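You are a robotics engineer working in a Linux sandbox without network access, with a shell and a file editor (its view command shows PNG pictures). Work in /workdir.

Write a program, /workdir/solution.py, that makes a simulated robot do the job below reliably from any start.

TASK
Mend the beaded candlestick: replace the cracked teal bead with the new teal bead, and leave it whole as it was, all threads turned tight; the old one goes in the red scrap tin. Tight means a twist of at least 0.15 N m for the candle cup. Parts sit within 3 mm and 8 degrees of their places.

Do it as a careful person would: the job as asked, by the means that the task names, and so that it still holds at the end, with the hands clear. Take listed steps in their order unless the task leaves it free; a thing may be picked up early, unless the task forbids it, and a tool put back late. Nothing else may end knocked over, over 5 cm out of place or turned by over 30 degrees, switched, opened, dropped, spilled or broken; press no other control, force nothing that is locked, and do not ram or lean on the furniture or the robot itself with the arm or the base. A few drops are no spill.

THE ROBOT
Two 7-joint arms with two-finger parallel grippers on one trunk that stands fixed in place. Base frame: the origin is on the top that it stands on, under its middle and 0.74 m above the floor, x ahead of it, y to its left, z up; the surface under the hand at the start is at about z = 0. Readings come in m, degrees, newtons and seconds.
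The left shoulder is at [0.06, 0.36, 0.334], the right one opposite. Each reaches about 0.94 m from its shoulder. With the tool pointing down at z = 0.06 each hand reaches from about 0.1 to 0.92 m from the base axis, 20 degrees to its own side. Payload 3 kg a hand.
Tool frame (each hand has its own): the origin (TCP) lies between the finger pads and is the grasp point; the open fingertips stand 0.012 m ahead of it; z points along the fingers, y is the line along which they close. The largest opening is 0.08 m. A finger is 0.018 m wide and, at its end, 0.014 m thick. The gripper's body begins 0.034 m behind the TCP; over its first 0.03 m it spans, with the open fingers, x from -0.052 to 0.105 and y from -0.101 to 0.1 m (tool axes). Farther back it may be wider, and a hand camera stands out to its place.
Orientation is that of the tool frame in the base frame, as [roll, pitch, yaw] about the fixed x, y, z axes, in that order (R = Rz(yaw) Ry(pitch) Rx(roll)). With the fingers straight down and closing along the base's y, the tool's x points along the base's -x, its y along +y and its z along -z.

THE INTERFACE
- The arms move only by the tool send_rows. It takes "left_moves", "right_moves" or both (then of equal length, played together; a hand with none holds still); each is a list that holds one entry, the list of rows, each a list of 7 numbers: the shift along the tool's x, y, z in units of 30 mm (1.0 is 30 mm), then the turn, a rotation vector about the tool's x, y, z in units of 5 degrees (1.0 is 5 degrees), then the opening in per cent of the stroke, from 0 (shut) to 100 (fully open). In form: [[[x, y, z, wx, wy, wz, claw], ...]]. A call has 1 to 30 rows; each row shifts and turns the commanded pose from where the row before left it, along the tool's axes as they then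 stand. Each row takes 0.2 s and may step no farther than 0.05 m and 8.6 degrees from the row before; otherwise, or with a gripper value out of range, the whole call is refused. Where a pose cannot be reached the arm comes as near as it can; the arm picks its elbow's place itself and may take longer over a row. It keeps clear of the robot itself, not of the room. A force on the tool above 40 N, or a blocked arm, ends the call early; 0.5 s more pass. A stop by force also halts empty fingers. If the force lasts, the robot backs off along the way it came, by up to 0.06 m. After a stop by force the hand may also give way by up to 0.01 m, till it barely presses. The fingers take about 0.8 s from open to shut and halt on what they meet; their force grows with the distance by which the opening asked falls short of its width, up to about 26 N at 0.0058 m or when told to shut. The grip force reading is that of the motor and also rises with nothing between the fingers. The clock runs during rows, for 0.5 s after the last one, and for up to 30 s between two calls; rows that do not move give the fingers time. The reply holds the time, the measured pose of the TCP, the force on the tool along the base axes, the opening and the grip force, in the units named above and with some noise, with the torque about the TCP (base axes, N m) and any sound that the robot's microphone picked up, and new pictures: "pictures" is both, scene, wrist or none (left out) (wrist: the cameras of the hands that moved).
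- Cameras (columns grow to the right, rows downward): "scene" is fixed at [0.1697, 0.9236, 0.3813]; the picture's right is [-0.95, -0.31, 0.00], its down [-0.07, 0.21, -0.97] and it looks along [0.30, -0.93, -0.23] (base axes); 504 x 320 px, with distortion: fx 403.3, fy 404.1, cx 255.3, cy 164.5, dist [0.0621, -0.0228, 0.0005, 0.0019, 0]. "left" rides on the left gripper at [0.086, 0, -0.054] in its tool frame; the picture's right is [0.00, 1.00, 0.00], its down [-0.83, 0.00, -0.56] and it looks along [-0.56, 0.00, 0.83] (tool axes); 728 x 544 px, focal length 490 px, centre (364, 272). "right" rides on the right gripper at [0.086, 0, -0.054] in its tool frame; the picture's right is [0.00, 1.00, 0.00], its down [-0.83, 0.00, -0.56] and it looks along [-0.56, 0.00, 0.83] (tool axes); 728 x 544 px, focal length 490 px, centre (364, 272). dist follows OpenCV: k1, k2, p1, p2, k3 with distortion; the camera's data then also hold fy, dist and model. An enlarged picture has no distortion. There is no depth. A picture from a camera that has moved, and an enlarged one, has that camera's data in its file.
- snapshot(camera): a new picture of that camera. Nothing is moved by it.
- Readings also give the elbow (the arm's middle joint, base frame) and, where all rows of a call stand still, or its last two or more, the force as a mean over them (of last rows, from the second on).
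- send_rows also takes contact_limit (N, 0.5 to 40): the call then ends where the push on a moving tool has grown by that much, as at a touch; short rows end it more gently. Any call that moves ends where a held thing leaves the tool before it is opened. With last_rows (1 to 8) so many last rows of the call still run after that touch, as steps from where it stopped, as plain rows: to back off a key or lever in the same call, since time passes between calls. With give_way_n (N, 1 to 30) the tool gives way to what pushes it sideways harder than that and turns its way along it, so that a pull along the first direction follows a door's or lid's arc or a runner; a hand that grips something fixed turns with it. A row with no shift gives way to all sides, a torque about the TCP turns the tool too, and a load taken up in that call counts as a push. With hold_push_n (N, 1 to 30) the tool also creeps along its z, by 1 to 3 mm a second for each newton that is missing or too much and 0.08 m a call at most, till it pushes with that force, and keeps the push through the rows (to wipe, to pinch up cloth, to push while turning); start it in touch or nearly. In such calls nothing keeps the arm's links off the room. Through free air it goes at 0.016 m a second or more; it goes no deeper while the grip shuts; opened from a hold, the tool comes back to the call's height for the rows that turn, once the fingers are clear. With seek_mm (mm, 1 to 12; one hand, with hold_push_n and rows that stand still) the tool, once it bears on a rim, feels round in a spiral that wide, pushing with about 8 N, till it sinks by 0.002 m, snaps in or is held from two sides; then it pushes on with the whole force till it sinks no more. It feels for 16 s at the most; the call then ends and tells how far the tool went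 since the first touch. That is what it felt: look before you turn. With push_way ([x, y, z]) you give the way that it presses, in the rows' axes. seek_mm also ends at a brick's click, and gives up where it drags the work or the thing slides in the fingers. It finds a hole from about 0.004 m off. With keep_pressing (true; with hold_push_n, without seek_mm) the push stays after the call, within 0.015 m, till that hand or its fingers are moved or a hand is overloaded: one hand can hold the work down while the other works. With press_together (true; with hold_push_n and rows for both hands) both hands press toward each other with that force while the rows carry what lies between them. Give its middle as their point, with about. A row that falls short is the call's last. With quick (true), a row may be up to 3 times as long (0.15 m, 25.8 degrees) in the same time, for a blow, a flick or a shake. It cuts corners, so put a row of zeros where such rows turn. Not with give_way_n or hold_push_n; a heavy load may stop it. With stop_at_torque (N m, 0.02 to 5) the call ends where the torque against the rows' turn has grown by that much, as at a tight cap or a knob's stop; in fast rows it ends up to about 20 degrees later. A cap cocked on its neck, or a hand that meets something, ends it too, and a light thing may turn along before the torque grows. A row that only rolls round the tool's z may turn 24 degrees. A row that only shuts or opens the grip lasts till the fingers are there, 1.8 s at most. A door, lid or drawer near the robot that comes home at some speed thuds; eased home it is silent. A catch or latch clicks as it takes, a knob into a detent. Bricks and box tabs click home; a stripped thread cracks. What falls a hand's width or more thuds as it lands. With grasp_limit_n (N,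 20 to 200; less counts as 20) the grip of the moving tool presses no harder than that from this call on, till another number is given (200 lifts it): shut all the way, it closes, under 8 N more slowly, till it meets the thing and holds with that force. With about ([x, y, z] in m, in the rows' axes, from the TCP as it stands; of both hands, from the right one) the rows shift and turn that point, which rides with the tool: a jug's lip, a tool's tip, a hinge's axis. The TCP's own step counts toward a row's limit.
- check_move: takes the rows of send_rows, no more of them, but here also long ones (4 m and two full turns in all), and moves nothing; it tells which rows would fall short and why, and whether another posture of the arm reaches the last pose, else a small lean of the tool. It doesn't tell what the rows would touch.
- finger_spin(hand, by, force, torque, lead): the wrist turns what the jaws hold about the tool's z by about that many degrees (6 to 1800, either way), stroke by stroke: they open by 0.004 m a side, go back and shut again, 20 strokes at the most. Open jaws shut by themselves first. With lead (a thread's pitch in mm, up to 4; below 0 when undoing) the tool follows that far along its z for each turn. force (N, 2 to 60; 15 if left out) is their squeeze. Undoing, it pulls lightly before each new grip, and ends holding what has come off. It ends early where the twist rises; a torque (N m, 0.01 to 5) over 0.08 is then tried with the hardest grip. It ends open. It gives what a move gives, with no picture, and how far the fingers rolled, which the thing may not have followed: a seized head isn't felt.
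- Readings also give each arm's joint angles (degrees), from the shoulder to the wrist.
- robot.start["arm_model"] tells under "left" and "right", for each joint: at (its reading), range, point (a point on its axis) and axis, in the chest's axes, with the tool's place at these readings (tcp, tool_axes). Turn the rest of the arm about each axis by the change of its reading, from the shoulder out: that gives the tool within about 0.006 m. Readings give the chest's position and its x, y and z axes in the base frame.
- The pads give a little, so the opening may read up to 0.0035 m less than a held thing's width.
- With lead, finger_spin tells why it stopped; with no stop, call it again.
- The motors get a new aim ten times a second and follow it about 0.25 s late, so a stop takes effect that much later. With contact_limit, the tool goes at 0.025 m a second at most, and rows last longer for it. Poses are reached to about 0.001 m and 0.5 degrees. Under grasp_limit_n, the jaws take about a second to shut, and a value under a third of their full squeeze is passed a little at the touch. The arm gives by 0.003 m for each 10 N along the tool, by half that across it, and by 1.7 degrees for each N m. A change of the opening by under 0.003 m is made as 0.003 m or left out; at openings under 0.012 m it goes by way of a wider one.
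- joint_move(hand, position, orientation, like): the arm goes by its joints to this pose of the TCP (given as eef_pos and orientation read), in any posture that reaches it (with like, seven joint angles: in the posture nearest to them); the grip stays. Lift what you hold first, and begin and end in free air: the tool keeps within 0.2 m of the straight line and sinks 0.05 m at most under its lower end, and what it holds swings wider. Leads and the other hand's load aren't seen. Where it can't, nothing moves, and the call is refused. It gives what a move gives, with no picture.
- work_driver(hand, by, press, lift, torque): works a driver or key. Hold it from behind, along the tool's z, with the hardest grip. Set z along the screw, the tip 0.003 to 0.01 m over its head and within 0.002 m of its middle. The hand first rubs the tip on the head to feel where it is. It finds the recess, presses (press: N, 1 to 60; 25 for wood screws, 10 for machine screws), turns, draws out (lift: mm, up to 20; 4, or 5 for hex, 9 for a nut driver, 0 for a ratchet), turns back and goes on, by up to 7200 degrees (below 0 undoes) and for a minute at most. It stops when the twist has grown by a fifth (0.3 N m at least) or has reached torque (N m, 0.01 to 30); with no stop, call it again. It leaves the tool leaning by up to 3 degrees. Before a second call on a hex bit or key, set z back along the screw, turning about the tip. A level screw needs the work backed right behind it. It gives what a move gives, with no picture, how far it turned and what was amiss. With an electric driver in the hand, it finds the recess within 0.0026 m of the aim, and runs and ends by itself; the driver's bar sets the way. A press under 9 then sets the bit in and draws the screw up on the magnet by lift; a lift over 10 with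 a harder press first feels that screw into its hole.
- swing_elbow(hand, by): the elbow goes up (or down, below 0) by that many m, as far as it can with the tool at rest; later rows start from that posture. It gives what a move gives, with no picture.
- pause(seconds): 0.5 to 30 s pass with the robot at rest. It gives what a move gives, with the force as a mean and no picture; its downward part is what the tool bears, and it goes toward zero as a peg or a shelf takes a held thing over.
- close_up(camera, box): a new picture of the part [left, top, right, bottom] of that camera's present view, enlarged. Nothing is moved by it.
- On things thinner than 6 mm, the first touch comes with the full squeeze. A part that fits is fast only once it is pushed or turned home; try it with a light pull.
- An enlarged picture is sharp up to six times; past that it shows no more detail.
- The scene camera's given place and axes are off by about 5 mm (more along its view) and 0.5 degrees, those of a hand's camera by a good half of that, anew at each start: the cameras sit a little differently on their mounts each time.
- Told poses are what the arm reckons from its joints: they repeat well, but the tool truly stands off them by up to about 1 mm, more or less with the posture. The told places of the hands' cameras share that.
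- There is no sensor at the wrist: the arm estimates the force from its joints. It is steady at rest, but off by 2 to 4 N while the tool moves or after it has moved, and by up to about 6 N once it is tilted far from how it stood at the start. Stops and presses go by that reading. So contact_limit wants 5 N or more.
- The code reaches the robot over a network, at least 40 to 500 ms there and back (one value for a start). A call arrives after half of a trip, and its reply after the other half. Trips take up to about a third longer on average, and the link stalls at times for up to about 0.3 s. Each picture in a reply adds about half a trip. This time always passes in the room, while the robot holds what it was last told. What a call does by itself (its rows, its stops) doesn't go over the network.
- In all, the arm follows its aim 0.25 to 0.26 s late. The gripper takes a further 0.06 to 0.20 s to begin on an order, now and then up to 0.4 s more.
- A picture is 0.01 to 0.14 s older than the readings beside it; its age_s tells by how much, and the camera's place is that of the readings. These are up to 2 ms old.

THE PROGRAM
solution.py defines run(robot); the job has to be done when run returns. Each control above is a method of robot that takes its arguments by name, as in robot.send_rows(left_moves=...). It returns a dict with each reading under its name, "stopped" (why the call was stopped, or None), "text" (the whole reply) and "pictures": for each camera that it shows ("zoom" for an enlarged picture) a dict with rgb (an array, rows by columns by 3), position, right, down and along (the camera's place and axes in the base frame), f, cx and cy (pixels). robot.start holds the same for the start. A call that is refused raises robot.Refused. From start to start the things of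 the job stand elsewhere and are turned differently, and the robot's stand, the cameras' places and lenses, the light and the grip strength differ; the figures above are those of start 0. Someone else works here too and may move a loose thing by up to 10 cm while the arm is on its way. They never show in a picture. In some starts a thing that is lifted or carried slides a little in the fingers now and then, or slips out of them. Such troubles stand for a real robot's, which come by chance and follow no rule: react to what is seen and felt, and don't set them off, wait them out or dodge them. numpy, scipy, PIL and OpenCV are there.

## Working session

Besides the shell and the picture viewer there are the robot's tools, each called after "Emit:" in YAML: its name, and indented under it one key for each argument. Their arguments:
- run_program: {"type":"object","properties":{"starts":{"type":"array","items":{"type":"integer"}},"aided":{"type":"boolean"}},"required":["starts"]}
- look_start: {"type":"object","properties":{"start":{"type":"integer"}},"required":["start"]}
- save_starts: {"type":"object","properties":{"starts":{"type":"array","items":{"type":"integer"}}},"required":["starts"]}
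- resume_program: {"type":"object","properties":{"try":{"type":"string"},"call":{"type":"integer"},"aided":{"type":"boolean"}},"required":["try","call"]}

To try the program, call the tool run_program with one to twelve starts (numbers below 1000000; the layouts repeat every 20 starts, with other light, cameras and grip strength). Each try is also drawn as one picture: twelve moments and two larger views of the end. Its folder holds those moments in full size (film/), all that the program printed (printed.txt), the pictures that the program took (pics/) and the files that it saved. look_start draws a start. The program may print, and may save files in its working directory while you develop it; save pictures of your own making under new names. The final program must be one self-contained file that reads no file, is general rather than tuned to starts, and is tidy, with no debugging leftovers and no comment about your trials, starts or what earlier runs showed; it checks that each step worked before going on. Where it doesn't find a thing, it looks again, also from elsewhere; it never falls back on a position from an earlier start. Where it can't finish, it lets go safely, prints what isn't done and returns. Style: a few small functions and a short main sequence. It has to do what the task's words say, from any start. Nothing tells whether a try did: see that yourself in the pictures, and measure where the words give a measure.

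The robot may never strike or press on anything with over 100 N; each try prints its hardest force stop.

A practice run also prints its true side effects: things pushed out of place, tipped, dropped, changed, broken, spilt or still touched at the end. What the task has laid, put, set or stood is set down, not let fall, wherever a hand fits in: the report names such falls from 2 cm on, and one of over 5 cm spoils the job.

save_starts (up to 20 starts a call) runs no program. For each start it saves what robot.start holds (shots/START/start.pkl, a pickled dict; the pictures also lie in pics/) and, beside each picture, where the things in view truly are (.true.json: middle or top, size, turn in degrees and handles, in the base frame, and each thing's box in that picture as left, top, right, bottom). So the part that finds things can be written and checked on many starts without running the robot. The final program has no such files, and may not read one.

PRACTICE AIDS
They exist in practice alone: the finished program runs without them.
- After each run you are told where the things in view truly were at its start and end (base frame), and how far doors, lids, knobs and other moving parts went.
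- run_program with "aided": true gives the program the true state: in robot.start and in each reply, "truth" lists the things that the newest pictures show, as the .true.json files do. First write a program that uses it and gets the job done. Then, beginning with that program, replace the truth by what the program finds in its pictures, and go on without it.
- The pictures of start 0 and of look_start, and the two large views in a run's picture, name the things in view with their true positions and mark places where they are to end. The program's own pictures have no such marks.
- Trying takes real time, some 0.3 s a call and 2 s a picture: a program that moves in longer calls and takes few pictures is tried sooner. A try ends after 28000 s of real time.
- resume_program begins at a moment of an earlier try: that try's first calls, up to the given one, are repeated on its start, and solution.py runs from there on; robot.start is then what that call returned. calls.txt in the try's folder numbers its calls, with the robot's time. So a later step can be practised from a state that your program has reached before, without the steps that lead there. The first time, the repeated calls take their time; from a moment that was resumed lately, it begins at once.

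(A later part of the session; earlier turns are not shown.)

```bash
cd /workdir; sed -n 1,420p solution.py
```

```text
"""Mends the beaded candlestick with the right arm and its hand camera.

The cup is unscrewed, the parts over the cracked bead are parked on the repair board, the cracked bead is laid in
the tin, the new bead and the parked parts go back on the rod, and the cup is screwed tight.
Lengths are in metres, angles in degrees. A thing's place is the middle of its underside.
"""
from copy import copy
from dataclasses import dataclass
from itertools import chain, islice, product

import cv2
import numpy as np
from scipy.optimize import least_squares
from scipy.spatial.transform import Rotation as Rot

UP = np.array([0.0, 0.0, 1.0])
SHOULDER = np.array([0.06, -0.36, 0.334])
BOARD = (0.58, 0.26)    # size of the repair board
MAT_Z = 0.012
TIN_FLOOR = 0.016
ROD_TOP = 0.175
PITCH = 0.00125         # of the cup's thread
THREAD = 0.007          # how far the cup rises till it is free
TIGHT = 0.2             # twist in N m, with a margin over the 0.15 that is asked
STANDING = 15           # a part that leans by less stands on its end
TRAVEL_Z = 0.245        # here the TCP clears the candlestick, whatever it holds
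LOOKOUTS = [(0.34, 0.09, 0.53), (0.34, -0.1, 0.53), (0.3, 0.22, 0.48), (0.26, -0.02, 0.5), (0.32, -0.28, 0.53)]
SWINGS = np.arange(-135, 196, 15)      # headings of the hand, counted from the way to the shoulder
CALIBRATION = (0.02, 0.02, 0, 0, 0, 0, 0.003, 0.003, 0.003, 0.3, 0.3, 0.3)     # doubt in the pose and the mount
REST = ((0, 0, 0), (0, 0, 0))
HUES = {'brass': 75, 'orange': 42, 'red': -4, 'teal': 188}


class Surprise(Exception):
    """Something is not as expected: look again and try anew."""


class Trouble(Exception):
    """The job cannot be finished."""


def flat(heading):
    """The level unit vector toward the heading."""
    return np.stack([np.cos(np.radians(heading)), np.sin(np.radians(heading)), 0.0 * heading], -1)


def unit(v):
    return v / np.linalg.norm(v, axis=-1, keepdims=True)


def turned(*profile):
    """Points on a turned shape, from pairs of height and radius in millimetres."""
    return np.concatenate([flat(np.arange(0, 360, 4)) * r + UP * z for z, r in profile]) / 1000


def bead(radius, height, end_radius):
    z = np.linspace(-1, 1, 25)
    return turned(*zip((z + 1) * height / 2, np.sqrt(radius ** 2 - z ** 2 * (radius ** 2 - end_radius ** 2))))


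def tray(length, width, corner, height):
    rings = turned((1, corner - 3), (5, corner), (height, corner))
    return rings + np.sign(rings) * (length / 2 - corner, width / 2 - corner, 0) / 1000


@dataclass(frozen=True, eq=False)
class Thing:
    name: str
    colour: str
    pieces: tuple       # convex clouds of points whose outline shows the colour
    radius: float
    height: float
    waist: float        # height at which it is sought and held
    plain: tuple = ()   # further pieces, of another or no clear colour
    seat: float = 0     # height of its underside on the rod
    tilt: float = 0     # lean of the hand that lets the rod pass the palm


STICK = Thing('candlestick', 'brass', (turned((1, 45), (7, 45), (8.5, 43.5), (24, 13)),), 0.045, 0.024, 0.007,
              plain=(bead(21, 36, 7) + UP * 0.034, turned((0, 4), (163, 4))))       # the white bead and the rod
TIN = Thing('scrap tin', 'red', (tray(110, 90, 14, 28),), 0.055, 0.028, 0.028)
CUP = Thing('candle cup', 'brass', (turned((35, 15.5), (38, 15.5)), turned((0, 9), (13, 9))), 0.0155, 0.038, 0.024,
            plain=(turned((13, 13), (14, 14), (35, 14)),), seat=0.164)
PAN = Thing('drip pan', 'brass', (turned((1.2, 26), (3, 29), (11, 29)),), 0.029, 0.011, 0.007, seat=0.156)
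ORANGE = Thing('orange bead', 'orange', (bead(16.8, 28, 9),), 0.017, 0.028, 0.014, seat=0.128)
SPACER = Thing('brass spacer', 'brass', (turned((0, 11.5), (1.5, 13), (8.5, 13), (10, 11.5)),), 0.013, 0.01, 0.005,
               seat=0.118, tilt=48)
OLD = Thing('cracked bead', 'teal', (bead(23.5, 36, 7),), 0.024, 0.036, 0.0185, seat=0.082, tilt=53)
NEW = Thing('new bead', 'teal', (bead(23.5, 36, 7),), 0.024, 0.036, 0.0185, seat=0.082, tilt=53)


def solids_of(thing, stack=(), fallen=False):
    """Its convex pieces, each with the colour that its outline shows; for the candlestick, with those of the stack."""
    solids = [(thing.colour, piece) for piece in thing.pieces]
    solids += [(thing.colour if fallen else None, piece) for piece in thing.plain]      # upright walls mirror the mat
    if thing is STICK:
        solids += [(colour, piece + UP * (part.seat - MAT_Z)) for part in stack for colour, piece in solids_of(part)]
    return solids


def posed(points, pose):
    """A pose is a place and a rotation vector."""
    return points @ Rot.from_rotvec(pose[3:6], degrees=True).as_matrix().T + pose[:3]


def shape_of(part, pose):
    return posed(np.concatenate(part.pieces + part.plain), pose)


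def upright(point, z):
    return np.r_[point[:2], z, 0, 0, 0]


def leaning(part, lean, toward=0):
    """The pose in which the part leans so, with its middle at the origin."""
    pose = np.r_[0, 0, 0, flat(toward + 90) * lean]
    return np.r_[posed(-UP * part.height / 2, pose), pose[3:]]


def lean_of(part, pose):
    """How far the part is from standing, and the heading toward which its top points."""
    axis = posed(UP, pose) - pose[:3]
    if axis[2] < 0 and part not in (CUP, PAN):      # the others may stand on either end
        axis = -axis
    return np.degrees(np.arccos(np.clip(axis[2], -1, 1))), np.degrees(np.arctan2(axis[1], axis[0]))


def within(points, pose, size):
    """Whether the points lie in the rectangle of that pose and size."""
    local = (points - pose[:3]) @ flat(pose[5] + np.array([0, 90])).T
    return (np.abs(local) < np.divide(size, 2)).all(-1)


def tool_axes(heading, tilt):
    """Fingers down and the camera toward `heading`, then the fingers swung that way by `tilt`."""
    return Rot.from_euler('ZY', [heading, -tilt], degrees=True).as_matrix() @ np.diag([1.0, -1.0, -1.0])


def homeward(p):
    """The heading from p to the shoulder: the wrist is at ease with the camera on that side."""
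    return 180 + np.degrees(np.arctan2(p[..., 1] - SHOULDER[1], p[..., 0] - SHOULDER[0]))


def at_height(point, z):
    return np.r_[point[:2], z]


def finger_drop(tilt):
    """How far the fingertips reach below the TCP."""
    return 0.012 * np.cos(np.radians(tilt)) + 0.009 * abs(np.sin(np.radians(tilt)))


def grip_point(part, pose, heading, tilt):
    """Where the TCP holds the part, the fingertips staying above its lowest point."""
    point = posed(UP * part.waist, pose) - 0.004 * tool_axes(heading, tilt)[:, 2]
    return at_height(point, max(point[2], shape_of(part, pose)[:, 2].min() + finger_drop(tilt) + 0.0008))


class Arm:
    """One arm. Moves are planned from the measured place, so each takes out the error of the last."""

    def __init__(self, robot, name):
        self.robot, self.name = robot, name
        self.width = 0.08
        self.note(robot.start)
        self.aim_axes = self.axes

    def note(self, reply):
        self.reply = reply
        self.pos = np.array(reply[self.name + '_eef_pos'])
        self.axes = Rot.from_euler('xyz', reply[self.name + '_orientation'], degrees=True).as_matrix()
        self.joints = reply[self.name + '_joint angles']
        self.opening = reply[self.name + '_opening']
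        self.force = np.array(reply[self.name + '_force'])
        self.twist = reply[self.name + '_wrist_torque'][2]
        about = homeward(self.pos) - self.joints[6]
        self.heading = about + (np.degrees(np.arctan2(self.axes[0, 1], -self.axes[1, 1])) - about + 180) % 360 - 180
        self.tilt = np.degrees(np.arcsin(self.axes[2, 0]))

    def send(self, steps, **options):
        """Plays steps given as (shift, turn) in the tool's axes; tells whether they ran to their end."""
        for i in range(0, len(steps), 30):
            shifts, turns = np.array(steps[i:i + 30], float).transpose(1, 0, 2)
            rows = np.c_[shifts / 0.03, turns / 5, np.full(len(turns), min(self.width / 0.0008, 100))]
            self.note(self.robot.send_rows(**{self.name + '_moves': [rows.tolist()]}, **options))
            if self.reply['stopped'] or 'out of reach' in self.reply['text']:
                if turns.any() or "row's line" not in self.reply['text']:
                    self.aim_axes = self.axes
                if 'left the tool' in self.reply['text']:
                    raise Surprise('the part slipped from the fingers')
                return False
            for turn in Rot.from_rotvec(turns, degrees=True).as_matrix():
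                self.aim_axes = self.aim_axes @ turn
        return True

    def through(self, *stops, step=0.045):
        """Moves through stops given as (position, heading, tilt)."""
        if Rot.from_matrix(self.aim_axes.T @ self.axes).magnitude() > np.radians(0.9):      # the hand has given way
            self.aim_axes = self.axes
        steps, pos, axes = [], self.pos, self.aim_axes
        here = np.r_[pos, self.heading, self.tilt]
        for stop in (here, *stops):
            there = np.hstack(stop)
            count = int(max(np.linalg.norm((there - here)[:3]) / step, np.hypot(*(there - here)[3:]) / 7.5)) + 1
            for point in np.linspace(here, there, count + 1)[1:]:
                new_axes = tool_axes(*point[3:])
                steps.append((axes.T @ (point[:3] - pos), Rot.from_matrix(axes.T @ new_axes).as_rotvec(degrees=True)))
                pos, axes = point[:3], new_axes
            here = there
        return self.send(steps + [REST] * 3)

    def along(self, points, **options):
        """One row to each point, without turning."""
        shifts = np.diff([self.pos, *points], axis=0) @ self.aim_axes
        return self.send([(shift, (0, 0, 0)) for shift in shifts], **options)

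    def to(self, pos, step=0.025):
        return self.along([*np.linspace(self.pos, pos, int(np.linalg.norm(pos - self.pos) / step) + 2)[1:], pos, pos])

    def lower(self, point, gentle=()):
        """Straight down to the point or to a touch, slowly near the `gentle` heights."""
        heights = [max(self.pos[2], point[2] + 0.001)]
        while heights[-1] > point[2]:
            slow = any(abs(heights[-1] - z) < 0.007 for z in gentle)
            heights.append(max(heights[-1] - (0.0013 if slow else 0.005), point[2]))
        return self.along([at_height(point, z) for z in heights], contact_limit=7)

    def sink(self, point, leeway, gentle):
        """As lower, but a touch above the leeway has to be felt twice. Gives the height reached."""
        if not self.lower(point, gentle) and self.pos[2] > point[2] + leeway:
            self.to(self.pos + UP * 0.004)
            self.lower(point, gentle)
        return self.pos[2]

    def repose(self, joints):
        """Takes the posture nearest to these joint angles, the hand ending as it stands."""
        try:
            self.note(self.robot.joint_move(hand=self.name, position=self.pos.tolist(), like=joints,
                                            orientation=self.reply[self.name + '_orientation']))
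            self.aim_axes = self.axes
        except self.robot.Refused:
            pass        # the posture that it has will do

    def rise(self):
        if self.pos[2] < TRAVEL_Z - 0.005:
            self.to(at_height(self.pos, TRAVEL_Z))

    def untwist(self):
        """Sets a twisted shoulder straight, in free air."""
        if abs(self.joints[2]) > 60:
            self.rise()
            self.through((np.array([0.33, 0.05, 0.33]), 235, 0))
            self.repose([55, 0, 0, 115, 0, 60, 0])

    def travel(self, pos, heading, tilt=0, by_way_of=()):
        """Up, then across at a safe height."""
        self.rise()
        halfway = (self.heading + heading) / 2, (self.tilt + tilt) / 2
        return self.through(*[(point, *halfway) for point in by_way_of], (pos, heading, tilt))

    def grip(self, width, rows=1, **options):
        self.width = width
        return self.send([REST] * rows, **options)

    def gripping(self):
        return self.opening > self.width + 0.002

    def twirl(self, down, turn, rest=0):
        """Turns the upright hand clockwise on its way down, then rests for some rows."""
        count = int(np.clip(abs(turn) / 5, 1, 10))
        return self.send([((0, 0, down / count), (0, 0, turn / count))] * count + [REST] * rest)

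    def press(self, depth):
        """Presses down on what is held, then gives way to the sideways force that this makes."""
        free = self.force
        return self.twirl(depth, 0, rest=2) and self.along([self.pos + at_height(self.force - free, 0) * 0.0003])

    def fingers(self):
        """Two boxes round the fingers, in the tool's axes."""
        box = np.array(list(product((-0.012, 0.012), self.opening / 2 + np.array([-0.002, 0.04]), (-0.034, 0.013))))
        return [box, box * (1, -1, 1)]


def arm_spheres(tcp, heading, tilt, opening):
    """Forearm (the first twelve), hand and camera as spheres (x, y, z, radius) for n poses; the last is the wrist."""
    body = list(product((-0.02, 0.02), np.linspace(-0.092, 0.092, 9), (-0.046, -0.067, -0.088), [0.012]))
    body += product([-0.04], (-0.012, 0.012), (-0.066, -0.085), [0.015])
    fingers = [(0, side * (opening / 2 + out), z, radius) for side in (-1, 1)
               for out, z, radius in ((0.005, 0.002, 0.012), (0.012, -0.02, 0.015))]
    camera = [(0.095, 0, -0.065, 0.025), (0.06, 0, -0.08, 0.015)]
    flange = [(0.045, 0.045, -0.125, 0.03), (0.045, -0.045, -0.125, 0.03), (0, 0, -0.13, 0.05)]
    local = np.array(body + fingers + camera + flange + [(0, 0, -0.25, 0.055), (0, 0, -0.207, 0.06)])
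    axes = Rot.from_euler('z', np.reshape(heading, (-1, 1)), degrees=True).as_matrix() @ tool_axes(0, tilt)
    hand = tcp[:, None] + local[:, :3] @ axes.transpose(0, 2, 1)
    wrist, along, forearm = hand[:, -1], axes[:, :, 2], []
    for lean in (-0.17, 0, 0.17):       # the arm picks its elbow's place itself
        to_elbow = unit(0.55 * (SHOULDER - wrist) + 0.22 * UP + lean * unit(np.cross(UP, SHOULDER - wrist)))
        side = unit(np.cross(along, to_elbow))
        joint = wrist + 0.088 * np.cross(side, along)
        forearm += [joint + across * side + back * to_elbow for across in (0, 0.08) for back in (0, 0.09)]
    centres = np.concatenate([np.stack(forearm, 1), hand], 1)
    radii = np.broadcast_to(np.r_[np.full(len(forearm), 0.055), local[:, 3]], centres.shape[:2])
    return np.dstack([centres, radii])


def gap(spheres, posts):
    """The least room between spheres (..., n, 4) and upright cylinders (x, y, radius, top)."""
    room = np.full(spheres.shape[:-2], np.inf)
    for x, y, radius, top in posts:
        beside = np.hypot(spheres[..., 0] - x, spheres[..., 1] - y) - radius - spheres[..., 3]
        above = spheres[..., 2] - spheres[..., 3] - top
        room = np.minimum(room, np.maximum(beside, 2 * above).min(-1))
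    return room


def open_width(part):
    return min(2 * part.radius + 0.02, 0.08)


def righting(part, lean, askew, tilt):
    """What a grip is worth on a part that leans `askew` of the hand's heading: a cost, and the grips that follow it.

    A standing part is best held with the tilt that the rod asks for. A fallen one is stood up by tilting the hand,
    one on its head in two goes. If the hand cannot tilt so far, the part is only moved and gripped anew.
    """
    if lean < STANDING:
        return 400 * (tilt != part.tilt) + abs(tilt) / 10, [(0, tilt)]
    tilts, ahead = np.arange(-27, 61), flat(askew)[0]
    left = np.degrees(np.arccos(np.clip(flat(tilts - tilt) @ (flat(lean) * (1, ahead, 0)), -1, 1)))
    if left.min() < (100 if lean > 135 else 45 if part in (PAN, SPACER) else 18):
        return left.min() % 90 + abs(tilt) / 10, [(0, tilts[np.argmin(left)])]
    turn = (askew + 90) % 180 - 90
    return 300 + abs(turn) + abs(tilt), [(0, tilt), (turn * (lean < 135), -25 if ahead > 0 or lean > 135 else 50)]


class Bench:
    """What is known about where things stand, and where that leaves room for the hand."""

    ROBOT = [(0.06, 0.36, 0.12, 0.7), (0.06, -0.36, 0.11, 0.7), (0.0, 0.0, 0.04, 1.0), (0.02, 0.0, 0.07, 0.12)]

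    def __init__(self):
        self.board = self.peg = None
        self.at = {}        # poses of the things that stand on their own
        self.stack = [OLD, SPACER, ORANGE, PAN, CUP]
        self.shunned = []   # headings of the hand with which the present step has failed

    def in_tin(self, point):
        return TIN in self.at and within(point[..., :3], self.at[TIN], (0.1, 0.08))

    def floor(self, thing, point):
        if thing is not TIN and self.in_tin(point):
            return TIN_FLOOR
        return MAT_Z if within(point[:3], self.board, BOARD) else 0.0

    def in_front(self, point):
        """Whether the point lies between the robot and the leaflet, whose drawings look like the parts."""
        return 0.1 < point[0] < self.board[0] + 0.19 and abs(point[1] - self.board[1]) < 0.45

    def clouds(self, without=()):
        """The shapes of all that is known, with room for what lies in the tin and for the loosened cup."""
        return [posed(cloud, pose) + UP * more for thing, pose in self.at.items() if thing not in without
                for _, cloud in solids_of(thing, self.stack) for more in {0, {TIN: 0.015, STICK: THREAD}.get(thing, 0)}]

    def posts(self, without=()):
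        """All that stands in the hand's way, as upright cylinders."""
        posts = [] if self.peg is None else [(*self.peg[:2], 0.004, 0.028)]
        for thing, pose in self.at.items():
            if thing in without:
                continue
            if thing is STICK:
                shape = [(0.046, 0.021), (0.033, 0.029), (0.022, 0.082), (0.005, ROD_TOP)]
                shape += [(part.radius, part.seat + part.height) for part in self.stack]
            elif thing is TIN:
                shape = [(0.068, 0.04), (0.045, 0.06)]
            else:
                cloud = shape_of(thing, pose)
                pose = (cloud.min(0) + cloud.max(0)) / 2
                shape = [(np.linalg.norm((cloud - pose)[:, :2], axis=1).max(), cloud[:, 2].max())]
            posts += [(*pose[:2], *entry) for entry in shape]
        return posts

    def grid(self, step, margin):
        """Points all over the mat, and how far each is from its edge."""
        half = np.divide(BOARD, 2)
        local = np.array(list(product(*[np.linspace(-h, h, int(2 * h / step) + 1) for h in half - margin], [0])))
        return posed(local, self.board), (half - np.abs(local[:, :2])).min(1)

    def rate(self, tcp, heading, tilt, opening, posts):
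        """How good the poses are, about in metres of room; below zero they collide or are out of reach."""
        spheres = arm_spheres(tcp, heading, tilt, opening)
        leaflet = self.board[0] + 0.155 + 0.5 * spheres[..., 2]       # it leans back behind the board
        to_leaflet = (0.89 * (leaflet - spheres[..., 0]) - spheres[..., 3]).min(-1)
        to_left_arm = gap(spheres[:, -2:], self.ROBOT[:1]) - 0.013    # the wrist is kept farther from it than the hand
        room = np.min([gap(spheres, posts), gap(spheres[:, 12:], self.ROBOT), to_leaflet, to_left_arm], 0)
        wrist = spheres[:, -1, :3] - SHOULDER
        spans = np.linalg.norm([wrist, wrist + np.outer(TRAVEL_Z - tcp[:, 2], UP)], axis=2)
        reach = np.minimum(0.785 - spans.max(0), spans.min(0) - 0.35)
        swing, (lowest, highest) = heading - homeward(tcp), (-137, 137) if tilt > 30 else (-97, 200)
        strain = ((swing - 15) / 120) ** 2 + 100 * ((swing < lowest) | (swing > highest))
        rating = np.minimum(np.minimum(room, 0.025), reach / 2) + 0.05 * np.minimum(room, 0.06) - 0.002 * strain
        for failed in self.shunned:
            rating = np.where(np.abs(heading - failed) < 20, np.minimum(0.4 * rating, rating) - 0.002, rating)
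        return rating

    def best_headings(self, part, points, grips, posts):
        """The best heading of the hand for the part at each point, and its rating. Grips are pairs of turn and tilt."""
        headings, ratings = homeward(points)[:, None] + SWINGS, []
        for turn, tilt in grips:
            height = min(grip_point(part, np.zeros(6), 0, tilt)[2], part.radius + 0.003)
            tcp = np.repeat(points + UP * height, len(SWINGS), 0)
            ratings.append(self.rate(tcp, headings.ravel() + turn, tilt, open_width(part), posts))
        rating = np.min(ratings, 0).reshape(headings.shape)
        best = np.arange(len(points)), np.argmax(rating, 1)
        return headings[best], rating[best]

    def heading_for(self, part, point, grips, without=()):
        return self.best_headings(part, point[None, :3], grips, self.posts([part, *without]))[0][0]

    def grip_for(self, part):
        """Heading and tilt of the hand for picking up the part, and the grips for setting it down again."""
```

```bash
cd /workdir; sed -n 420,780p solution.py
```

```text
        """Heading and tilt of the hand for picking up the part, and the grips for setting it down again."""
        pose, posts, options = self.at[part], self.posts([part]), []
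        if self.floor(part, pose) < MAT_Z:      # beside the board, the board itself is in the way
            mat = self.grid(0.015, 0.008)[0]
            posts += [(*point[:2], 0.01, MAT_Z) for point in mat if np.linalg.norm(point - pose[:3]) < 0.15]
        lean, toward = lean_of(part, pose)
        headings = homeward(pose) + SWINGS
        if lean >= STANDING:
            headings += (toward - homeward(pose)) % 15      # so that one of them lies along the part
        for tilt in (part.tilt, 0, 25, -15, -25, 50):
            points = np.array([grip_point(part, pose, heading, tilt) for heading in headings])
            for heading, rating in zip(headings, self.rate(points, headings, tilt, open_width(part), posts)):
                cost, grips = righting(part, lean, toward - heading, tilt)
                options.append((min(rating, 0.008) + 0.01 * rating - 2e-5 * cost, heading, tilt, grips))
        return max(options)[1:]

    def spot_for(self, part, grips):
        """A free spot on the mat for these grips; it leaves room for the parts that need a tilted hand."""
        posts, hands = self.posts([part]), []
        following = [SPACER] if self.stack[:2] == [OLD, SPACER] else []
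        grid, to_edge = self.grid(0.015, 0.035)

        def hand_at(item, spot, tilt):
            others = [post for post in posts if np.hypot(*(post[:2] - spot[:2])) > 0.005]
            heading = self.best_headings(item, spot[None], [(0, tilt)], others)[0][0]
            point = grip_point(item, upright(spot, spot[2]), heading, tilt)
            return arm_spheres(point[None], heading, tilt, open_width(item))[0]

        if NEW in self.at:
            stripped = copy(self)
            stripped.stack = []
            tilt = stripped.grip_for(NEW)[1]
            hands.append(hand_at(NEW, self.at[NEW][:3], tilt))
            if tilt != NEW.tilt:        # it will have to be moved to a better spot first
                following.append(NEW)
        for item in [*following, part]:
            room = gap(np.c_[grid, np.full(len(grid), item.radius)][:, None], posts) - 0.008
            room = np.minimum(room, to_edge - 0.005 - item.radius)
            for hand in hands:
                room = np.minimum(room, [gap(hand, [(*s[:2], item.radius, MAT_Z + item.height)]) - 0.005 for s in grid])
            free = room > min(0, room.max() - 0.005)
            spots, rating = grid[free], room[free] + 0.005
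            for needed in (grips if item is part else [(0, 0)], [(0, item.tilt)]):
                rating = np.minimum(rating, self.best_headings(item, spots, needed, posts)[1])
            spot = spots[np.argmax(rating - 0.01 * np.linalg.norm(spots - self.at[STICK][:3], axis=1))]
            hands.append(hand_at(item, spot, item.tilt))
            posts.append((*spot[:2], item.radius, MAT_Z + item.height))
        return spot

    def round_tin(self, start, end):
        """A waypoint, where one is needed, that keeps a carried part from passing over the tin."""
        tin, way = self.at[TIN][:2], (end - start)[:2]
        along = (tin - start[:2]) @ way / max(way @ way, 1e-6)
        if not 0.1 < along < 0.9 or np.linalg.norm(start[:2] + along * way - tin) > 0.1:
            return []
        sides = [at_height(tin + side * 0.115 * unit(way)[::-1] * (1, -1), TRAVEL_Z) for side in (-1, 1)]
        return [min(sides, key=lambda point: abs(point[0] - max(self.board[0], 0.28)))]


def sample(image, pixels):
    pixels = np.float32(pixels)
    values = cv2.remap(image, pixels[..., 0], pixels[..., 1], cv2.INTER_LINEAR, borderMode=cv2.BORDER_CONSTANT)
    return values.reshape(pixels.shape[:-1])


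def chroma_of(picture):
    """The logarithms of red over green and green over blue; they hardly change with the light."""
    return -np.diff(np.log(cv2.GaussianBlur(np.float32(picture['rgb']), (0, 0), 0.8) + 8), axis=2)


class View:
    """A picture of the hand camera. `mount` is the camera's true shift and turn from its told place."""

    def __init__(self, picture, mount, grey, hand):
        self.picture, self.mount = picture, mount
        self.focal, self.centre = picture['f'], np.array([picture['cx'], picture['cy']]) - 0.5
        self.chroma = chroma_of(picture) - np.float32(grey)
        green = cv2.GaussianBlur(np.float32(picture['rgb'][..., 1]), (0, 0), 0.6)
        glare = np.clip((green - (np.median(green) + 255) / 2) / 60, 0, 1)      # brass that mirrors a lamp
        self.tint = {}
        for colour, hue in HUES.items():
            along, across = (self.chroma @ np.float32(flat(hue + turn)[:2]) for turn in (0, 90))
            tint = np.clip(along - 1.5 * np.abs(across), glare if colour == 'brass' else 0, 0.6)
            self.tint[colour] = cv2.morphologyEx(tint, cv2.MORPH_CLOSE, np.ones((5, 5), np.uint8))
        self.clear = ~self.cover(hand, grow=10)

    def frame(self, mount=None):
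        """The camera's true place and axes."""
        mount = self.mount if mount is None else mount
        axes = np.array([self.picture[name] for name in ('right', 'down', 'along')], float).T
        return self.picture['position'] + axes @ mount[:3], axes @ Rot.from_rotvec(mount[3:], degrees=True).as_matrix()

    def project(self, points, mount=None):
        position, axes = self.frame(mount)
        local = (points - position) @ axes
        return local[..., :2] / np.maximum(local[..., 2:], 0.01) * self.focal + self.centre

    def onto(self, pixels, z):
        """Where the pixels' rays meet the height z."""
        position, axes = self.frame()
        rays = np.c_[(pixels - self.centre) / self.focal, np.ones(len(pixels))] @ axes.T
        return position + rays * (z - position[2]) / np.minimum(rays[:, 2:], -0.05)

    def cover(self, clouds, grow=0, mount=None):
        """The pixels that show these convex clouds."""
        mask = np.zeros(self.chroma.shape[:2], np.uint8)
        for cloud in clouds:
            cv2.fillConvexPoly(mask, cv2.convexHull(np.int32(np.round(self.project(cloud, mount)))), 1)
        return cv2.dilate(mask, np.ones((2 * grow + 1,) * 2, np.uint8)) > 0

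    def past(self, clouds):
        """The view without what these clouds hide."""
        view = copy(self)
        view.clear = self.clear & ~self.cover(clouds, grow=2)
        return view

    def edges(self, solids, pose, mount, reach):
        """Seeks the colour's edge across the solids' outline.

        Gives points of the outline, their normals, their edge pixels, and the counts of points in sight and in all.
        """
        own = self.cover([posed(cloud, pose) for _, cloud in solids], mount=mount)
        own, in_sight = np.float32(own), np.float32(self.clear)
        steps, found, seen, total = np.arange(-reach - 2, reach + 2.1, 0.25), [np.zeros((0, 7))], 0, 0
        for colour, cloud in (solid for solid in solids if solid[0]):
            pixels = np.float32(self.project(posed(cloud, pose), mount))
            hull = cv2.convexHull(pixels, returnPoints=False)[:, 0]
            hull = np.r_[hull, hull[0]]
            run = np.r_[0, np.cumsum(np.linalg.norm(np.diff(pixels[hull], axis=0), axis=1))]
            evenly = np.linspace(0, run[-1], 90, endpoint=False)
            points = np.stack([np.interp(evenly, run, values) for values in cloud[hull].T], 1)
            pixels = self.project(posed(points, pose), mount)
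            normals = unit(np.roll(pixels, -1, 0) - np.roll(pixels, 1, 0))[:, ::-1] * (1, -1)
            outside = (pixels + 4 * normals)[None]
            outer = sample(own, outside)[0] == 0
            usable = outer & (sample(in_sight, outside)[0] == 1)
            tint = sample(self.tint[colour], pixels[:, None] + steps[:, None] * normals[:, None])
            drop = tint[:, :-16] - tint[:, 16:]
            best = np.argmax(drop - 0.05 * np.abs(steps[8:-8]) / reach, 1)
            across = np.take_along_axis(tint, best[:, None] + np.arange(17), 1)
            depth = across[:, :1] - across[:, -1:]
            inside = np.clip((across - across[:, -1:]) / np.maximum(depth, 0.01), 0, 1).sum(1)
            offset = steps[best] + 0.25 * (inside - 0.5)
            found.append(np.c_[points, normals, pixels + offset[:, None] * normals][usable & (depth[:, 0] > 0.18)])
            seen, total = seen + usable.sum(), total + outer.sum()
        return (*np.split(np.concatenate(found), [3, 5], axis=1), seen, total)

    def hollows(self, points, normals):
        """How much each of these points on a part looks like a narrow dark hollow that opens toward the camera."""
        light, pixels = np.log(np.float32(self.picture['rgb'].max(2)) + 8), self.project(points)[None]
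        light = np.minimum(light, np.median(sample(light, pixels)))     # without the highlights
        dark = cv2.GaussianBlur(cv2.morphologyEx(light, cv2.MORPH_BLACKHAT, np.ones((21, 21), np.uint8)), (0, 0), 2)
        return sample(dark * self.clear, pixels)[0] * ((unit(self.frame()[0] - points) * normals).sum(1) > 0.2)

    def guesses(self, thing):
        """Places, best first, where a patch of the thing's colour and size shows."""
        tinted = np.float32((self.tint[thing.colour] > (0.5 if thing is ORANGE else 0.28)) & self.clear)
        near = cv2.dilate(tinted, np.ones((15, 15), np.uint8))
        spots = self.onto(3 * np.argwhere(near[::3, ::3])[:, ::-1], MAT_Z + thing.waist)[:30000]
        if not len(spots):
            return
        ring = flat(np.arange(0, 360, 15)) * thing.radius
        core, inner, outer = (sample(tinted, self.project(spots[:, None] + ring * size)).mean(1)
                              for size in (0.35, 0.8, 1.3))
        score = 0.3 * core + 0.7 * inner - outer
        while score.max() > 0.2:
            around = np.linalg.norm(spots - spots[np.argmax(score)], axis=1)
            yield spots[(around < thing.radius / 2) & (score > score.max() - 0.1)].mean(0)
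            score[around < thing.radius] = 0

    def board(self):
        """The middle and the turn of the grey mat, or None: the best match of its outline in a plan of the bench."""
        step, corner = 0.004, np.array([-0.1, -0.7, MAT_Z])
        plan = self.project(corner + step * np.stack([*np.mgrid[:220, :380], np.zeros((220, 380))], -1))
        grey = sample(np.float32(np.where(np.linalg.norm(self.chroma, axis=2) < 0.13, 1, -1) * self.clear), plan)
        around, best = step * np.stack([*np.mgrid[-85:86, -85:86], np.zeros((171, 171))], -1), (0.55, None)
        for turn in np.arange(-120, -60, 1.0):
            outer, edge, inner = (within(around, np.r_[np.zeros(5), turn], np.subtract(BOARD, less))
                                  for less in (-0.018, 0.012, 0.042))
            outline = np.float32(2 * edge - outer - 1.0 * inner)
            match = cv2.filter2D(grey, -1, outline / np.abs(outline).sum(), borderType=cv2.BORDER_CONSTANT)
            if match.max() > best[0]:
                cell = np.unravel_index(np.argmax(match), match.shape)
                best = match.max(), np.r_[corner + step * np.r_[cell, 0], 0, 0, turn]
        return best[1]


def fit(views, solids, pose, freedom, reaches=(14, 6, 3)):
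    """Fits the solids' outline to the views. `freedom` tells how far the pose, then the mount, may be off.

    Gives the pose, the mount, and the share of the outline in sight that lies on an edge.
    """
    first = np.r_[pose, views[0].mount]
    spread = np.diag(np.r_[freedom, np.zeros(12 - len(freedom))])[:, np.flatnonzero(freedom)]
    change = np.zeros(spread.shape[1])

    def misses(change):
        x = first + spread @ change
        return np.concatenate([((view.project(posed(points, x), x[6:]) - pixels) * normals).sum(1)
                               for view, (points, normals, pixels, _, _) in zip(views, found)])

    def costs(change):
        off = misses(change) * 4 / reach
        weight = reach / 2 * np.sqrt(12 * len(views) / max(len(off), 1))      # neighbouring points err alike
        return np.r_[weight * np.sign(off) * np.sqrt(np.log1p(off ** 2)), change]

    for reach in reaches:
        found = [view.edges(solids, *np.split(first + spread @ change, 2), reach) for view in views]
        change = least_squares(costs, change).x
    seen, total = np.sum([entry[3:] for entry in found], 0)
    slack = 3 if solids[0][0] == 'teal' else 1.5        # the glaze pales toward its outline
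    return *np.split(first + spread @ change, 2), (np.abs(misses(change)) < slack).sum() / max(seen, total / 2, 1)


def resting_pose(views, part, spot):
    """Tries the ways in which the part can lie at the spot. Gives the best pose and its quality."""
    fits = []
    for lean in {CUP: (0, 74, 90, 180), PAN: (0, 35, 90)}.get(part, (0, 90)):
        pose = leaning(part, lean)
        solids = [(colour, posed(cloud, pose)) for colour, cloud in solids_of(part, fallen=lean > 0)]
        middle = spot - UP * shape_of(part, pose)[:, 2].min()
        for toward in range(0, 360 if part in (CUP, PAN) else 180, 45) if lean % 180 else [0]:
            found, _, quality = fit(views, solids, np.r_[middle, 0, 0, toward], (0.02, 0.02, 0.002, 0, 0, 30))
            fits.append((quality - 0.1 * (lean > 0), lean, found[5], found[:3]))
    quality, lean, toward, middle = max(fits, key=lambda entry: entry[0])
    if part in (ORANGE, NEW):       # their outline hardly shows a lean, but their dark hole does
        ways = np.array([(by, way) for by in range(0, 91, 3) for way in np.arange(0, 360, 200 / (by + 0.1))])
        axes = flat(ways[:, 1]) * np.sin(np.radians(ways[:, :1])) + UP * np.cos(np.radians(ways[:, :1]))
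        to_end = part.height / 2 - 0.002
        dark = sum(view.hollows(middle + end * to_end, end) for view in views for end in (axes, -axes))
        lean, toward = ways[np.argmax(dark)]
    if part is PAN and lean == 0:       # the right way up, it shows the dark inside of its wall
        rings = turned((0, 15), (0, 21), (0, 27))
        lean = 180 * (sum(view.hollows(middle + rings, -unit(rings))[-90:].sum() for view in views) < 10)
    return leaning(part, lean, toward) + np.r_[middle, 0, 0, 0], quality


class Eye:
    """Finds things with the hand camera and keeps the bench up to date."""

    def __init__(self, robot, arm, bench):
        self.robot, self.arm, self.bench = robot, arm, bench
        self.mount, self.grey = np.zeros(6), None
        self.load = []      # the held part's shape in the tool's axes

    def look(self):
        picture = self.robot.snapshot(camera='right')['pictures']['right']
        if self.grey is None:
            self.grey = np.percentile(chroma_of(picture)[100:380, 150:580], 20, axis=(0, 1))
        hand = [self.arm.pos + cloud @ self.arm.axes.T for cloud in self.arm.fingers() + self.load]
        return View(picture, self.mount, self.grey, hand)

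    def hover(self, point, heading):
        """Looks down from over the point with the hand upright."""
        point = np.array([np.clip(point[0], 0.15, self.bench.board[0] + 0.12), point[1], TRAVEL_Z])
        detour = self.bench.round_tin(self.arm.pos, point) if self.load else []
        self.arm.travel(point, np.clip(heading, homeward(point) - 70, homeward(point) + 170), by_way_of=detour)
        return self.look()

    def circle(self, point):
        """Three views of the point from different sides."""
        return [self.hover(point, homeward(point) + swing) for swing in (-70, 150, 30)]

    def lookouts(self):
        """Views of the bench from one high place after another."""
        for lookout in LOOKOUTS:
            self.arm.untwist()
            self.arm.travel(np.array(lookout), 180, 27)
            view = self.look()
            self.bench.board = view.board() if self.bench.board is None else self.bench.board
            if self.bench.board is not None:
                yield view

    def only(self, view, thing):
        """The view without the other things, though with the tin if the thing may be in it."""
        outside = thing is NEW or thing in self.bench.at and not self.bench.in_tin(self.bench.at[thing])
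        return view.past(self.bench.clouds([thing] if outside else [thing, TIN]))

    def spots(self, view, thing):
        """The likeliest places of the thing in the view."""
        for spot in islice(filter(self.bench.in_front, view.guesses(thing)), 4):
            yield at_height(spot, self.bench.floor(thing, spot))

    def find(self, view, thing):
        """Seeks the thing as it was last seen, then standing anywhere in the picture."""
        bench, view = self.bench, self.only(view, thing)
        last = [bench.at[thing]] if thing in bench.at else []
        fallen = any(lean_of(thing, pose)[0] > STANDING for pose in last)
        solids = solids_of(thing, [part for part in bench.stack if part is not CUP], fallen)
        turns = (0, 45, 90, 135) if thing is TIN else (0,)
        guesses = (np.r_[spot, 0, 0, turn] for spot in self.spots(view, thing) for turn in turns)
        best = 0.45, None
        for guess in last if fallen else chain(last, guesses):
            pose, _, quality = fit([view], solids, guess, (0.02, 0.02, 0, 0, 0, 30 * (thing is TIN)))
            if quality > best[0]:
                best = quality, pose
            if best[0] > 0.7:
                break
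        if best[1] is not None:
            bench.at[thing] = best[1]
        return best[1] is not None

    def still_there(self, view, thing, leeway):
        """Takes the thing's exact place from the view; a part that has moved is given up as lost."""
        last = self.bench.at[thing]
        there = self.find(view, thing) and np.linalg.norm((self.bench.at[thing] - last)[:2]) < leeway
        if not there and thing not in (STICK, TIN):
            del self.bench.at[thing]
        return there

    def confirm(self, view, thing):
        """The thing's exact pose, if it still stands where it did."""
        if not self.still_there(view, thing, 0.02):
            raise Surprise(f'the {thing.name} is not where it was')
        return self.bench.at[thing]

    def survey(self, things=(STICK, TIN)):
        """Looks down on the board till the things are found, and checks the others."""
        others = [part for part in self.bench.at if part not in things]
        for view in self.lookouts():
            things = [thing for thing in things if not self.find(view, thing)]
            if not things:
                for part in others:
                    self.still_there(view, part, 0.008)
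                return
        raise Trouble('cannot find the ' + ' and the '.join(thing.name for thing in things))

    def inspect(self, part, spot):
        """Finds out from three sides whether and how the part lies at the spot."""
        views = [self.only(view, part) for view in self.circle(spot)]
        near = [guess for view in views for guess in self.spots(view, part) if np.linalg.norm(guess - spot) < 0.04]
        if near:
            likeliest = min(near, key=lambda guess: np.linalg.norm(guess - np.median(near, 0)))
            pose, quality = resting_pose(views, part, likeliest)
            if quality > 0.45:
                self.bench.at[part] = pose
        return part in self.bench.at

    def seek(self, part):
        """Looks all over the bench for a part that may lie any way."""
        tried = []
        for view in self.lookouts():
            for spot in list(self.spots(self.only(view, part), part)):
                if len(tried) < 8 and all(np.linalg.norm(spot - other) > 0.03 for other in tried):
                    tried.append(spot)
                    if self.inspect(part, spot):
                        return
        raise Trouble(f'cannot find the {part.name}')

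    def strays(self, view):
        """Whether anything shows on the board where nothing should be."""
        tinted = (np.max(list(view.tint.values()), 0) > 0.35) & view.clear & ~view.cover(self.bench.clouds(), grow=12)
        points = view.onto(np.argwhere(tinted)[:, ::-1], MAT_Z)
        return within(points, self.bench.board, np.subtract(BOARD, 0.03)).sum() > 200

    def lift_of(self, view, part):
        """How far the part stands over its seat on the rod; None if it is not on the rod."""
        stick = self.bench.at[STICK]
        if part is not CUP:
            quality = fit([view], solids_of(part), upright(stick, part.seat), (0.001, 0.001), (5, 3))[2]
            return 0.0 if quality > 0.22 else None
```

```bash
cd /workdir; sed -n 780,1115p solution.py
```

```text
            return 0.0 if quality > 0.22 else None
        view = view.past([shape_of(PAN, upright(stick, PAN.seat))])
        fits = [fit([view], solids_of(CUP)[:1], upright(stick, CUP.seat + lift), (0.0001, 0.0001, 0.005), (7, 3, 3))
                for lift in np.linspace(0, THREAD, 3)]
        pose, _, quality = max(fits, key=lambda entry: entry[2])
        return pose[2] - CUP.seat if quality > 0.3 else None

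    def on_rod(self, part, heading):
        """Looks whether the part sits on the rod, and notes it if so."""
        view = self.hover(self.bench.at[STICK], heading)
        self.confirm(view, STICK)
        if self.lift_of(view, part) is not None:
            self.bench.stack.append(part)
        return part in self.bench.stack

    def calibrate(self):
        """Finds how the camera sits on the hand from three views of the whole candlestick."""
        views, solids = self.circle(self.bench.at[STICK]), solids_of(STICK, self.bench.stack)
        pose = fit(views[-1:], solids, self.bench.at[STICK], CALIBRATION, (30, 10, 3))[0]
        pose, mount, quality = fit(views, solids, pose, CALIBRATION, (30, 10, 3, 3))
        if quality < 0.65:
            raise Surprise('the views of the candlestick disagree')
        self.bench.at[STICK], self.mount = pose, mount


class Job:
    """The steps of the job. Each goes on from whatever has been reached, so it can be run again."""

    def __init__(self, robot):
        self.robot, self.arm, self.bench = robot, Arm(robot, 'right'), Bench()
        self.eye = Eye(robot, self.arm, self.bench)
        self.things = [STICK, TIN, NEW, PAN, OLD, ORANGE, CUP, SPACER]
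        self.held, self.grips = None, []        # the first grip sets the held part down as it should stand
        self.unsure = set()                     # parts that may not be upright, or may have slid in the fingers
        self.wary, self.tight_lift = True, 0.0

    def do(self, step, *args):
        """Runs a step; after a surprise it finds out how things stand and tries the step anew."""
        self.bench.shunned = []
        for attempt in range(8):
            self.wary = attempt < 3
            try:
                if attempt:
                    self.take_stock()
                return step(*args)
            except (Surprise, self.robot.Refused) as surprise:
                print(f'Looking again: {surprise}.')
                self.bench.shunned.append(self.arm.heading)
        raise Trouble('no success after several tries')

    def take_stock(self):
        """Looks over the bench again and seeks every part whose place is not known."""
        bench = self.bench
        if self.held and not self.arm.gripping():
            self.let_go()
        self.eye.survey()
        for part in [part for part in self.things if part not in (*bench.at, *bench.stack)]:
            self.unsure.add(part)
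            may_be_on = all(other.seat < part.seat for other in bench.stack)
            if part is not self.held and not (may_be_on and self.eye.on_rod(part, homeward(bench.at[STICK]))):
                self.eye.seek(part)

    def come_over(self, point, heading, thing=None):
        """Hovers over the point and makes sure that all stands as was thought."""
        view = self.eye.hover(point, heading)
        self.check_grip()
        if thing:
            self.eye.confirm(view, thing)
        if self.wary and self.eye.strays(view):
            raise Surprise('something has been moved')
        return view

    def descend(self, point, heading, tilt):
        """Turns the hand at a safe height, if need be farther from the robot, then goes straight down to the point."""
        arm, over = self.arm, at_height(point, TRAVEL_Z)
        aside = over + 0.08 * unit(at_height((0.45, 0) - point[:2], 0))
        if not (arm.through((over, heading, tilt))
                or arm.to(aside) and arm.through((aside, heading, tilt), (over, heading, tilt))):
            raise Surprise('the hand cannot get there')
        self.reach(point)

    def reach(self, point, leeway=0.003, gentle=()):
        """Down to the point, feeling for anything in the way; a touch within the leeway will do."""
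        if self.arm.sink(point, leeway, gentle) > point[2] + leeway:
            raise Surprise('something is in the way of the hand')
        self.arm.to(at_height(point, max(point[2], self.arm.pos[2] - 0.0005)))

    def lay(self, spot, heading, tilt, clear):
        """Lowers the held part over the spot till it bears, and lets go."""
        shape = np.concatenate(self.eye.load) @ tool_axes(heading, tilt).T
        point = spot - at_height((shape.min(0) + shape.max(0)) / 2, min(shape[:, 2].min(), -finger_drop(tilt)))
        self.descend(point + UP * clear, heading, tilt)
        early = self.arm.sink(point - UP * 0.005, 0.011, [point[2]]) - point[2]
        self.check_grip()
        if early > 0.02:
            raise Surprise(f'something is in the way of the {self.held.name}')
        if early > 0.006:
            self.unsure.add(self.held)
        self.let_go()
        self.arm.to(point + UP * (0.03 + clear))

    def grasp(self, part, pose, grips):
        """Shuts the fingers on the part and checks the width that they hold."""
        arm, bench = self.arm, self.bench
        bench.at.pop(part, None)
        bench.stack = [other for other in bench.stack if other is not part]
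        self.held, self.grips = part, grips
        self.eye.load = [(posed(piece, pose) - arm.pos) @ arm.axes for _, piece in solids_of(part)]
        widths = np.ptp(shape_of(part, pose) @ arm.axes[:, 1]), 2 * part.radius
        arm.grip(min(widths) - 0.011, grasp_limit_n=24)
        if not min(widths) - 0.008 < arm.opening < max(widths) + 0.002:
            self.let_go()
            raise Surprise(f'the fingers did not get the {part.name}')

    def check_grip(self):
        if self.held and not self.arm.gripping():
            raise Surprise(f'the {self.held.name} is no longer in the fingers')

    def let_go(self):
        part, self.held, self.eye.load = self.held, None, []
        self.arm.grip(max(2 * part.radius, self.arm.opening) + 0.012)

    def prepare(self):
        """Puts the idle left arm out of the way and finds everything."""
        left = Arm(self.robot, 'left')
        left.to(np.array([0.30, 0.66, 0.52]), step=0.04)
        left.repose([20, -30, -70, 120, -30, 85, -40])
        self.eye.survey([STICK, TIN, NEW])
        self.bench.peg = self.bench.at[NEW]     # the new bead stands on a peg
        self.do(self.eye.calibrate)
        self.eye.survey([STICK, TIN, NEW])
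        self.tight_lift = self.do(self.cup_lift)

    def at_rod(self, part):
        """Hovers over the candlestick. Gives the part's pose on the rod, and the hand's place and heading there."""
        seat = part.seat + THREAD * (part is CUP)
        heading = self.bench.heading_for(part, at_height(self.bench.at[STICK], seat), [(0, part.tilt)], [STICK])
        self.come_over(self.bench.at[STICK], heading, STICK)
        pose = upright(self.bench.at[STICK], seat)
        return pose, grip_point(part, pose, heading, part.tilt), heading

    def take_off(self, part):
        """Draws the topmost part off the rod."""
        arm = self.arm
        if part is CUP:
            self.unscrew()
        pose, point, heading = self.at_rod(part)
        arm.width = open_width(part)
        self.descend(at_height(point, max(point[2] + 0.03, 0.2)), heading, part.tilt)
        self.reach(point - UP * 0.0025 * (part is SPACER))
        unloaded = arm.force[2]
        self.grasp(part, pose, [(0, part.tilt)])
        arm.to(point + UP * (ROD_TOP + 0.012 - pose[2]), step=0.008)
        self.check_grip()
        if arm.force[2] < unloaded - 8:
            arm.lower(point)
            self.let_go()
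            raise Surprise(f'the candlestick came along with the {part.name}')

    def pick(self, part):
        """Picks a part up from the bench, however it lies."""
        arm, bench = self.arm, self.bench
        heading, tilt, grips = bench.grip_for(part)
        arm.width = open_width(part)
        self.come_over(bench.at[part], heading, part)
        self.descend(grip_point(part, bench.at[part], heading, tilt) + UP * 0.06, heading, tilt)
        pose = bench.at[part] if part in self.unsure else self.eye.confirm(self.eye.look(), part)
        point = grip_point(part, pose, heading, tilt)
        self.reach(at_height(point, shape_of(part, pose)[:, 2].max() + finger_drop(tilt) + 0.004))
        self.reach(point, 0.006 if part in self.unsure else 0.003, [point[2]])
        self.grasp(part, pose, grips)
        arm.to(point + UP * 0.045, step=0.012)
        self.check_grip()

    def take(self, part):
        if part in self.bench.stack:
            self.take_off(part)
        elif part is not self.held:
            self.pick(part)

    def set_down(self):
        """Stands the held part on a free spot of the mat."""
        part, bench = self.held, self.bench
        spot = bench.spot_for(part, self.grips)
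        heading = bench.heading_for(part, spot, self.grips)
        self.come_over(spot, heading)
        self.lay(spot, heading, self.grips[0][1], 0.03)
        if part not in self.unsure:
            bench.at[part] = upright(spot, spot[2])
            self.eye.confirm(self.eye.look(), part)
        elif not self.eye.inspect(part, spot):
            raise Surprise(f'the {part.name} did not stay where it was put')
        elif lean_of(part, bench.at[part])[0] < STANDING:
            self.unsure.remove(part)

    def park(self, part):
        """Stands the part upright on the mat; one that has fallen over may take several grips."""
        for _ in range(5):
            self.take(part)
            self.set_down()
            if part not in self.unsure:
                return
        raise Surprise(f'the {part.name} does not stand')

    def scrap(self):
        """Lays the cracked bead in the tin, the fingers closing along its length."""
        bench = self.bench
        while OLD not in bench.at or not bench.in_tin(bench.at[OLD]):
            self.take(OLD)
            lowest = homeward(bench.at[TIN]) - 60
            heading = lowest + (bench.at[TIN][5] + 90 - lowest) % 180
            self.come_over(bench.at[TIN], heading, TIN)
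            self.lay(at_height(bench.at[TIN], TIN_FLOOR), heading, 20, 0.05)
            if not self.eye.find(self.eye.look(), OLD):
                raise Surprise('the cracked bead does not show in the tin')
        self.things.remove(OLD)
        del bench.at[OLD]

    def thread(self, part):
        """Puts the part on the rod and down to its seat."""
        arm = self.arm
        if part in self.bench.stack:
            return
        self.take(part)
        if part in self.unsure or self.grips != [(0, part.tilt)]:
            self.park(part)
            self.pick(part)
        if self.grips != [(0, part.tilt)]:
            raise Surprise(f'there is no good grip on the {part.name}')
        pose, point, heading = self.at_rod(part)
        tip = point[2] + ROD_TOP - pose[2]
        self.descend(at_height(point, tip + 0.015), heading, part.tilt)
        arm.lower(point - UP * 0.005, gentle=[tip, point[2]])
        if arm.pos[2] > point[2] + 0.002:
            arm.grip(arm.width, rows=2, hold_push_n=5, seek_mm=5, push_way=(arm.aim_axes.T @ -UP).tolist())
        if arm.pos[2] > point[2] + 0.004:
            arm.lower(at_height(arm.pos, point[2] - 0.005), gentle=[point[2]])
        self.check_grip()
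        if abs(arm.pos[2] - point[2] - 0.002) > 0.006:
            raise Surprise(f'the {part.name} did not come to its seat')
        self.let_go()
        if not self.eye.on_rod(part, heading):
            raise Surprise(f'the {part.name} does not show on the rod')

    def cup_lift(self):
        """Looks at the cup: how far it stands over its tight place."""
        stick = self.bench.at[STICK]
        for swing in (30, -50, 130):
            lift = self.eye.lift_of(self.come_over(stick, homeward(stick) + swing, STICK), CUP)
            if lift is not None:
                return lift - self.tight_lift
        self.bench.stack = [part for part in self.bench.stack if part is not CUP]
        raise Surprise('the cup does not show on the rod')

    def round_cup(self, lift, swing):
        """Brings the open fingers round the cup."""
        point = at_height(self.bench.at[STICK], CUP.seat + lift + CUP.waist + 0.004)
        self.arm.width = 0.042
        self.descend(point + UP * 0.028, homeward(point) + swing, 0)
        self.reach(point)

    def stroke(self, turn, push, sink=0.0, squeeze=200):
        """Grips the cup, presses, turns it clockwise and goes back open, `sink` lower.

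        Gives the twist that it took, and how far the fingers slid down the cup.
        """
        arm = self.arm
        arm.grip(0, grasp_limit_n=squeeze)
        end = arm.pos - UP * sink
        went = abs(arm.opening - 2 * CUP.radius + 0.002) < 0.004 and arm.press(push)
        pressed = arm.pos[2]
        went = went and arm.twirl(max(sink, 0), turn, rest=2)
        loaded, slid = arm.twist, pressed - arm.pos[2]
        arm.grip(0.042, rows=3)
        twist = loaded - arm.twist
        if not (went and arm.twirl(min(sink, 0) - push, -turn) and arm.to(end)):
            raise Surprise('the cup cannot be turned')
        return twist, slid

    def unscrew(self):
        """Breaks the cup loose and runs it up its thread, pressing so that the foot stays put."""
        lift = self.cup_lift()
        self.round_cup(lift, -70)
        if lift < PITCH:
            self.stroke(-75, push=0.0055)
        for _ in range(int((THREAD - lift + PITCH) / PITCH * 1.5 + 1)):
            self.stroke(-240, push=0.002, sink=-0.0007)
        if self.cup_lift() < THREAD - 0.0012:
            raise Surprise('the cup has not come free')

    def screw(self):
        """Runs the cup nearly home by eye, then turns on till the twist is high or the fingers slide on it."""
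        self.thread(CUP)
        for _ in range(5):
            lift = self.cup_lift()
            if lift < 0.0006:
                break
            turn = (0.85 * lift - 0.0002) / PITCH * 360
            count = int(turn / 240) + 1
            self.round_cup(lift, 170)
            for _ in range(count):
                self.stroke(turn / count, push=0.0015, sink=turn / count / 360 * PITCH)
        self.round_cup(lift, 40)
        signs = []
        while len(signs) < 24 and sum(signs[-4:]) < 3:
            twist, slid = self.stroke(25, push=0.008, squeeze=26)
            signs.append(twist > TIGHT or slid > 0.001)
        if sum(signs[-4:]) < 3 or self.cup_lift() > 0.001:
            raise Surprise('the cup is not tight')

    def withdraw(self):
        """Sets down what is still held and takes the hand away."""
        self.wary = False
        try:
            if self.held and self.arm.gripping():
                self.set_down()
        except (Surprise, self.robot.Refused) as surprise:
            print(f'While letting go: {surprise}.')
        self.arm.travel(np.array(LOOKOUTS[0]), 180, 27)


def run(robot):
    job = Job(robot)
    steps = [(f'take off the {part.name}', job.park, part) for part in (CUP, PAN, ORANGE, SPACER)]
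    steps += [('lay the cracked bead in the tin', job.scrap)]
    steps += [(f'put on the {part.name}', job.thread, part) for part in (NEW, SPACER, ORANGE, PAN)]
    steps += [('screw the cup on tight', job.screw)]
    try:
        job.prepare()
        while steps:
            job.do(*steps[0][1:])
            steps.pop(0)
        print('The candlestick is mended.')
    except (Trouble, robot.Refused) as trouble:
        print(f'Stopped: {trouble}. Not done:', ', '.join(step[0] for step in steps))
    job.withdraw()
```

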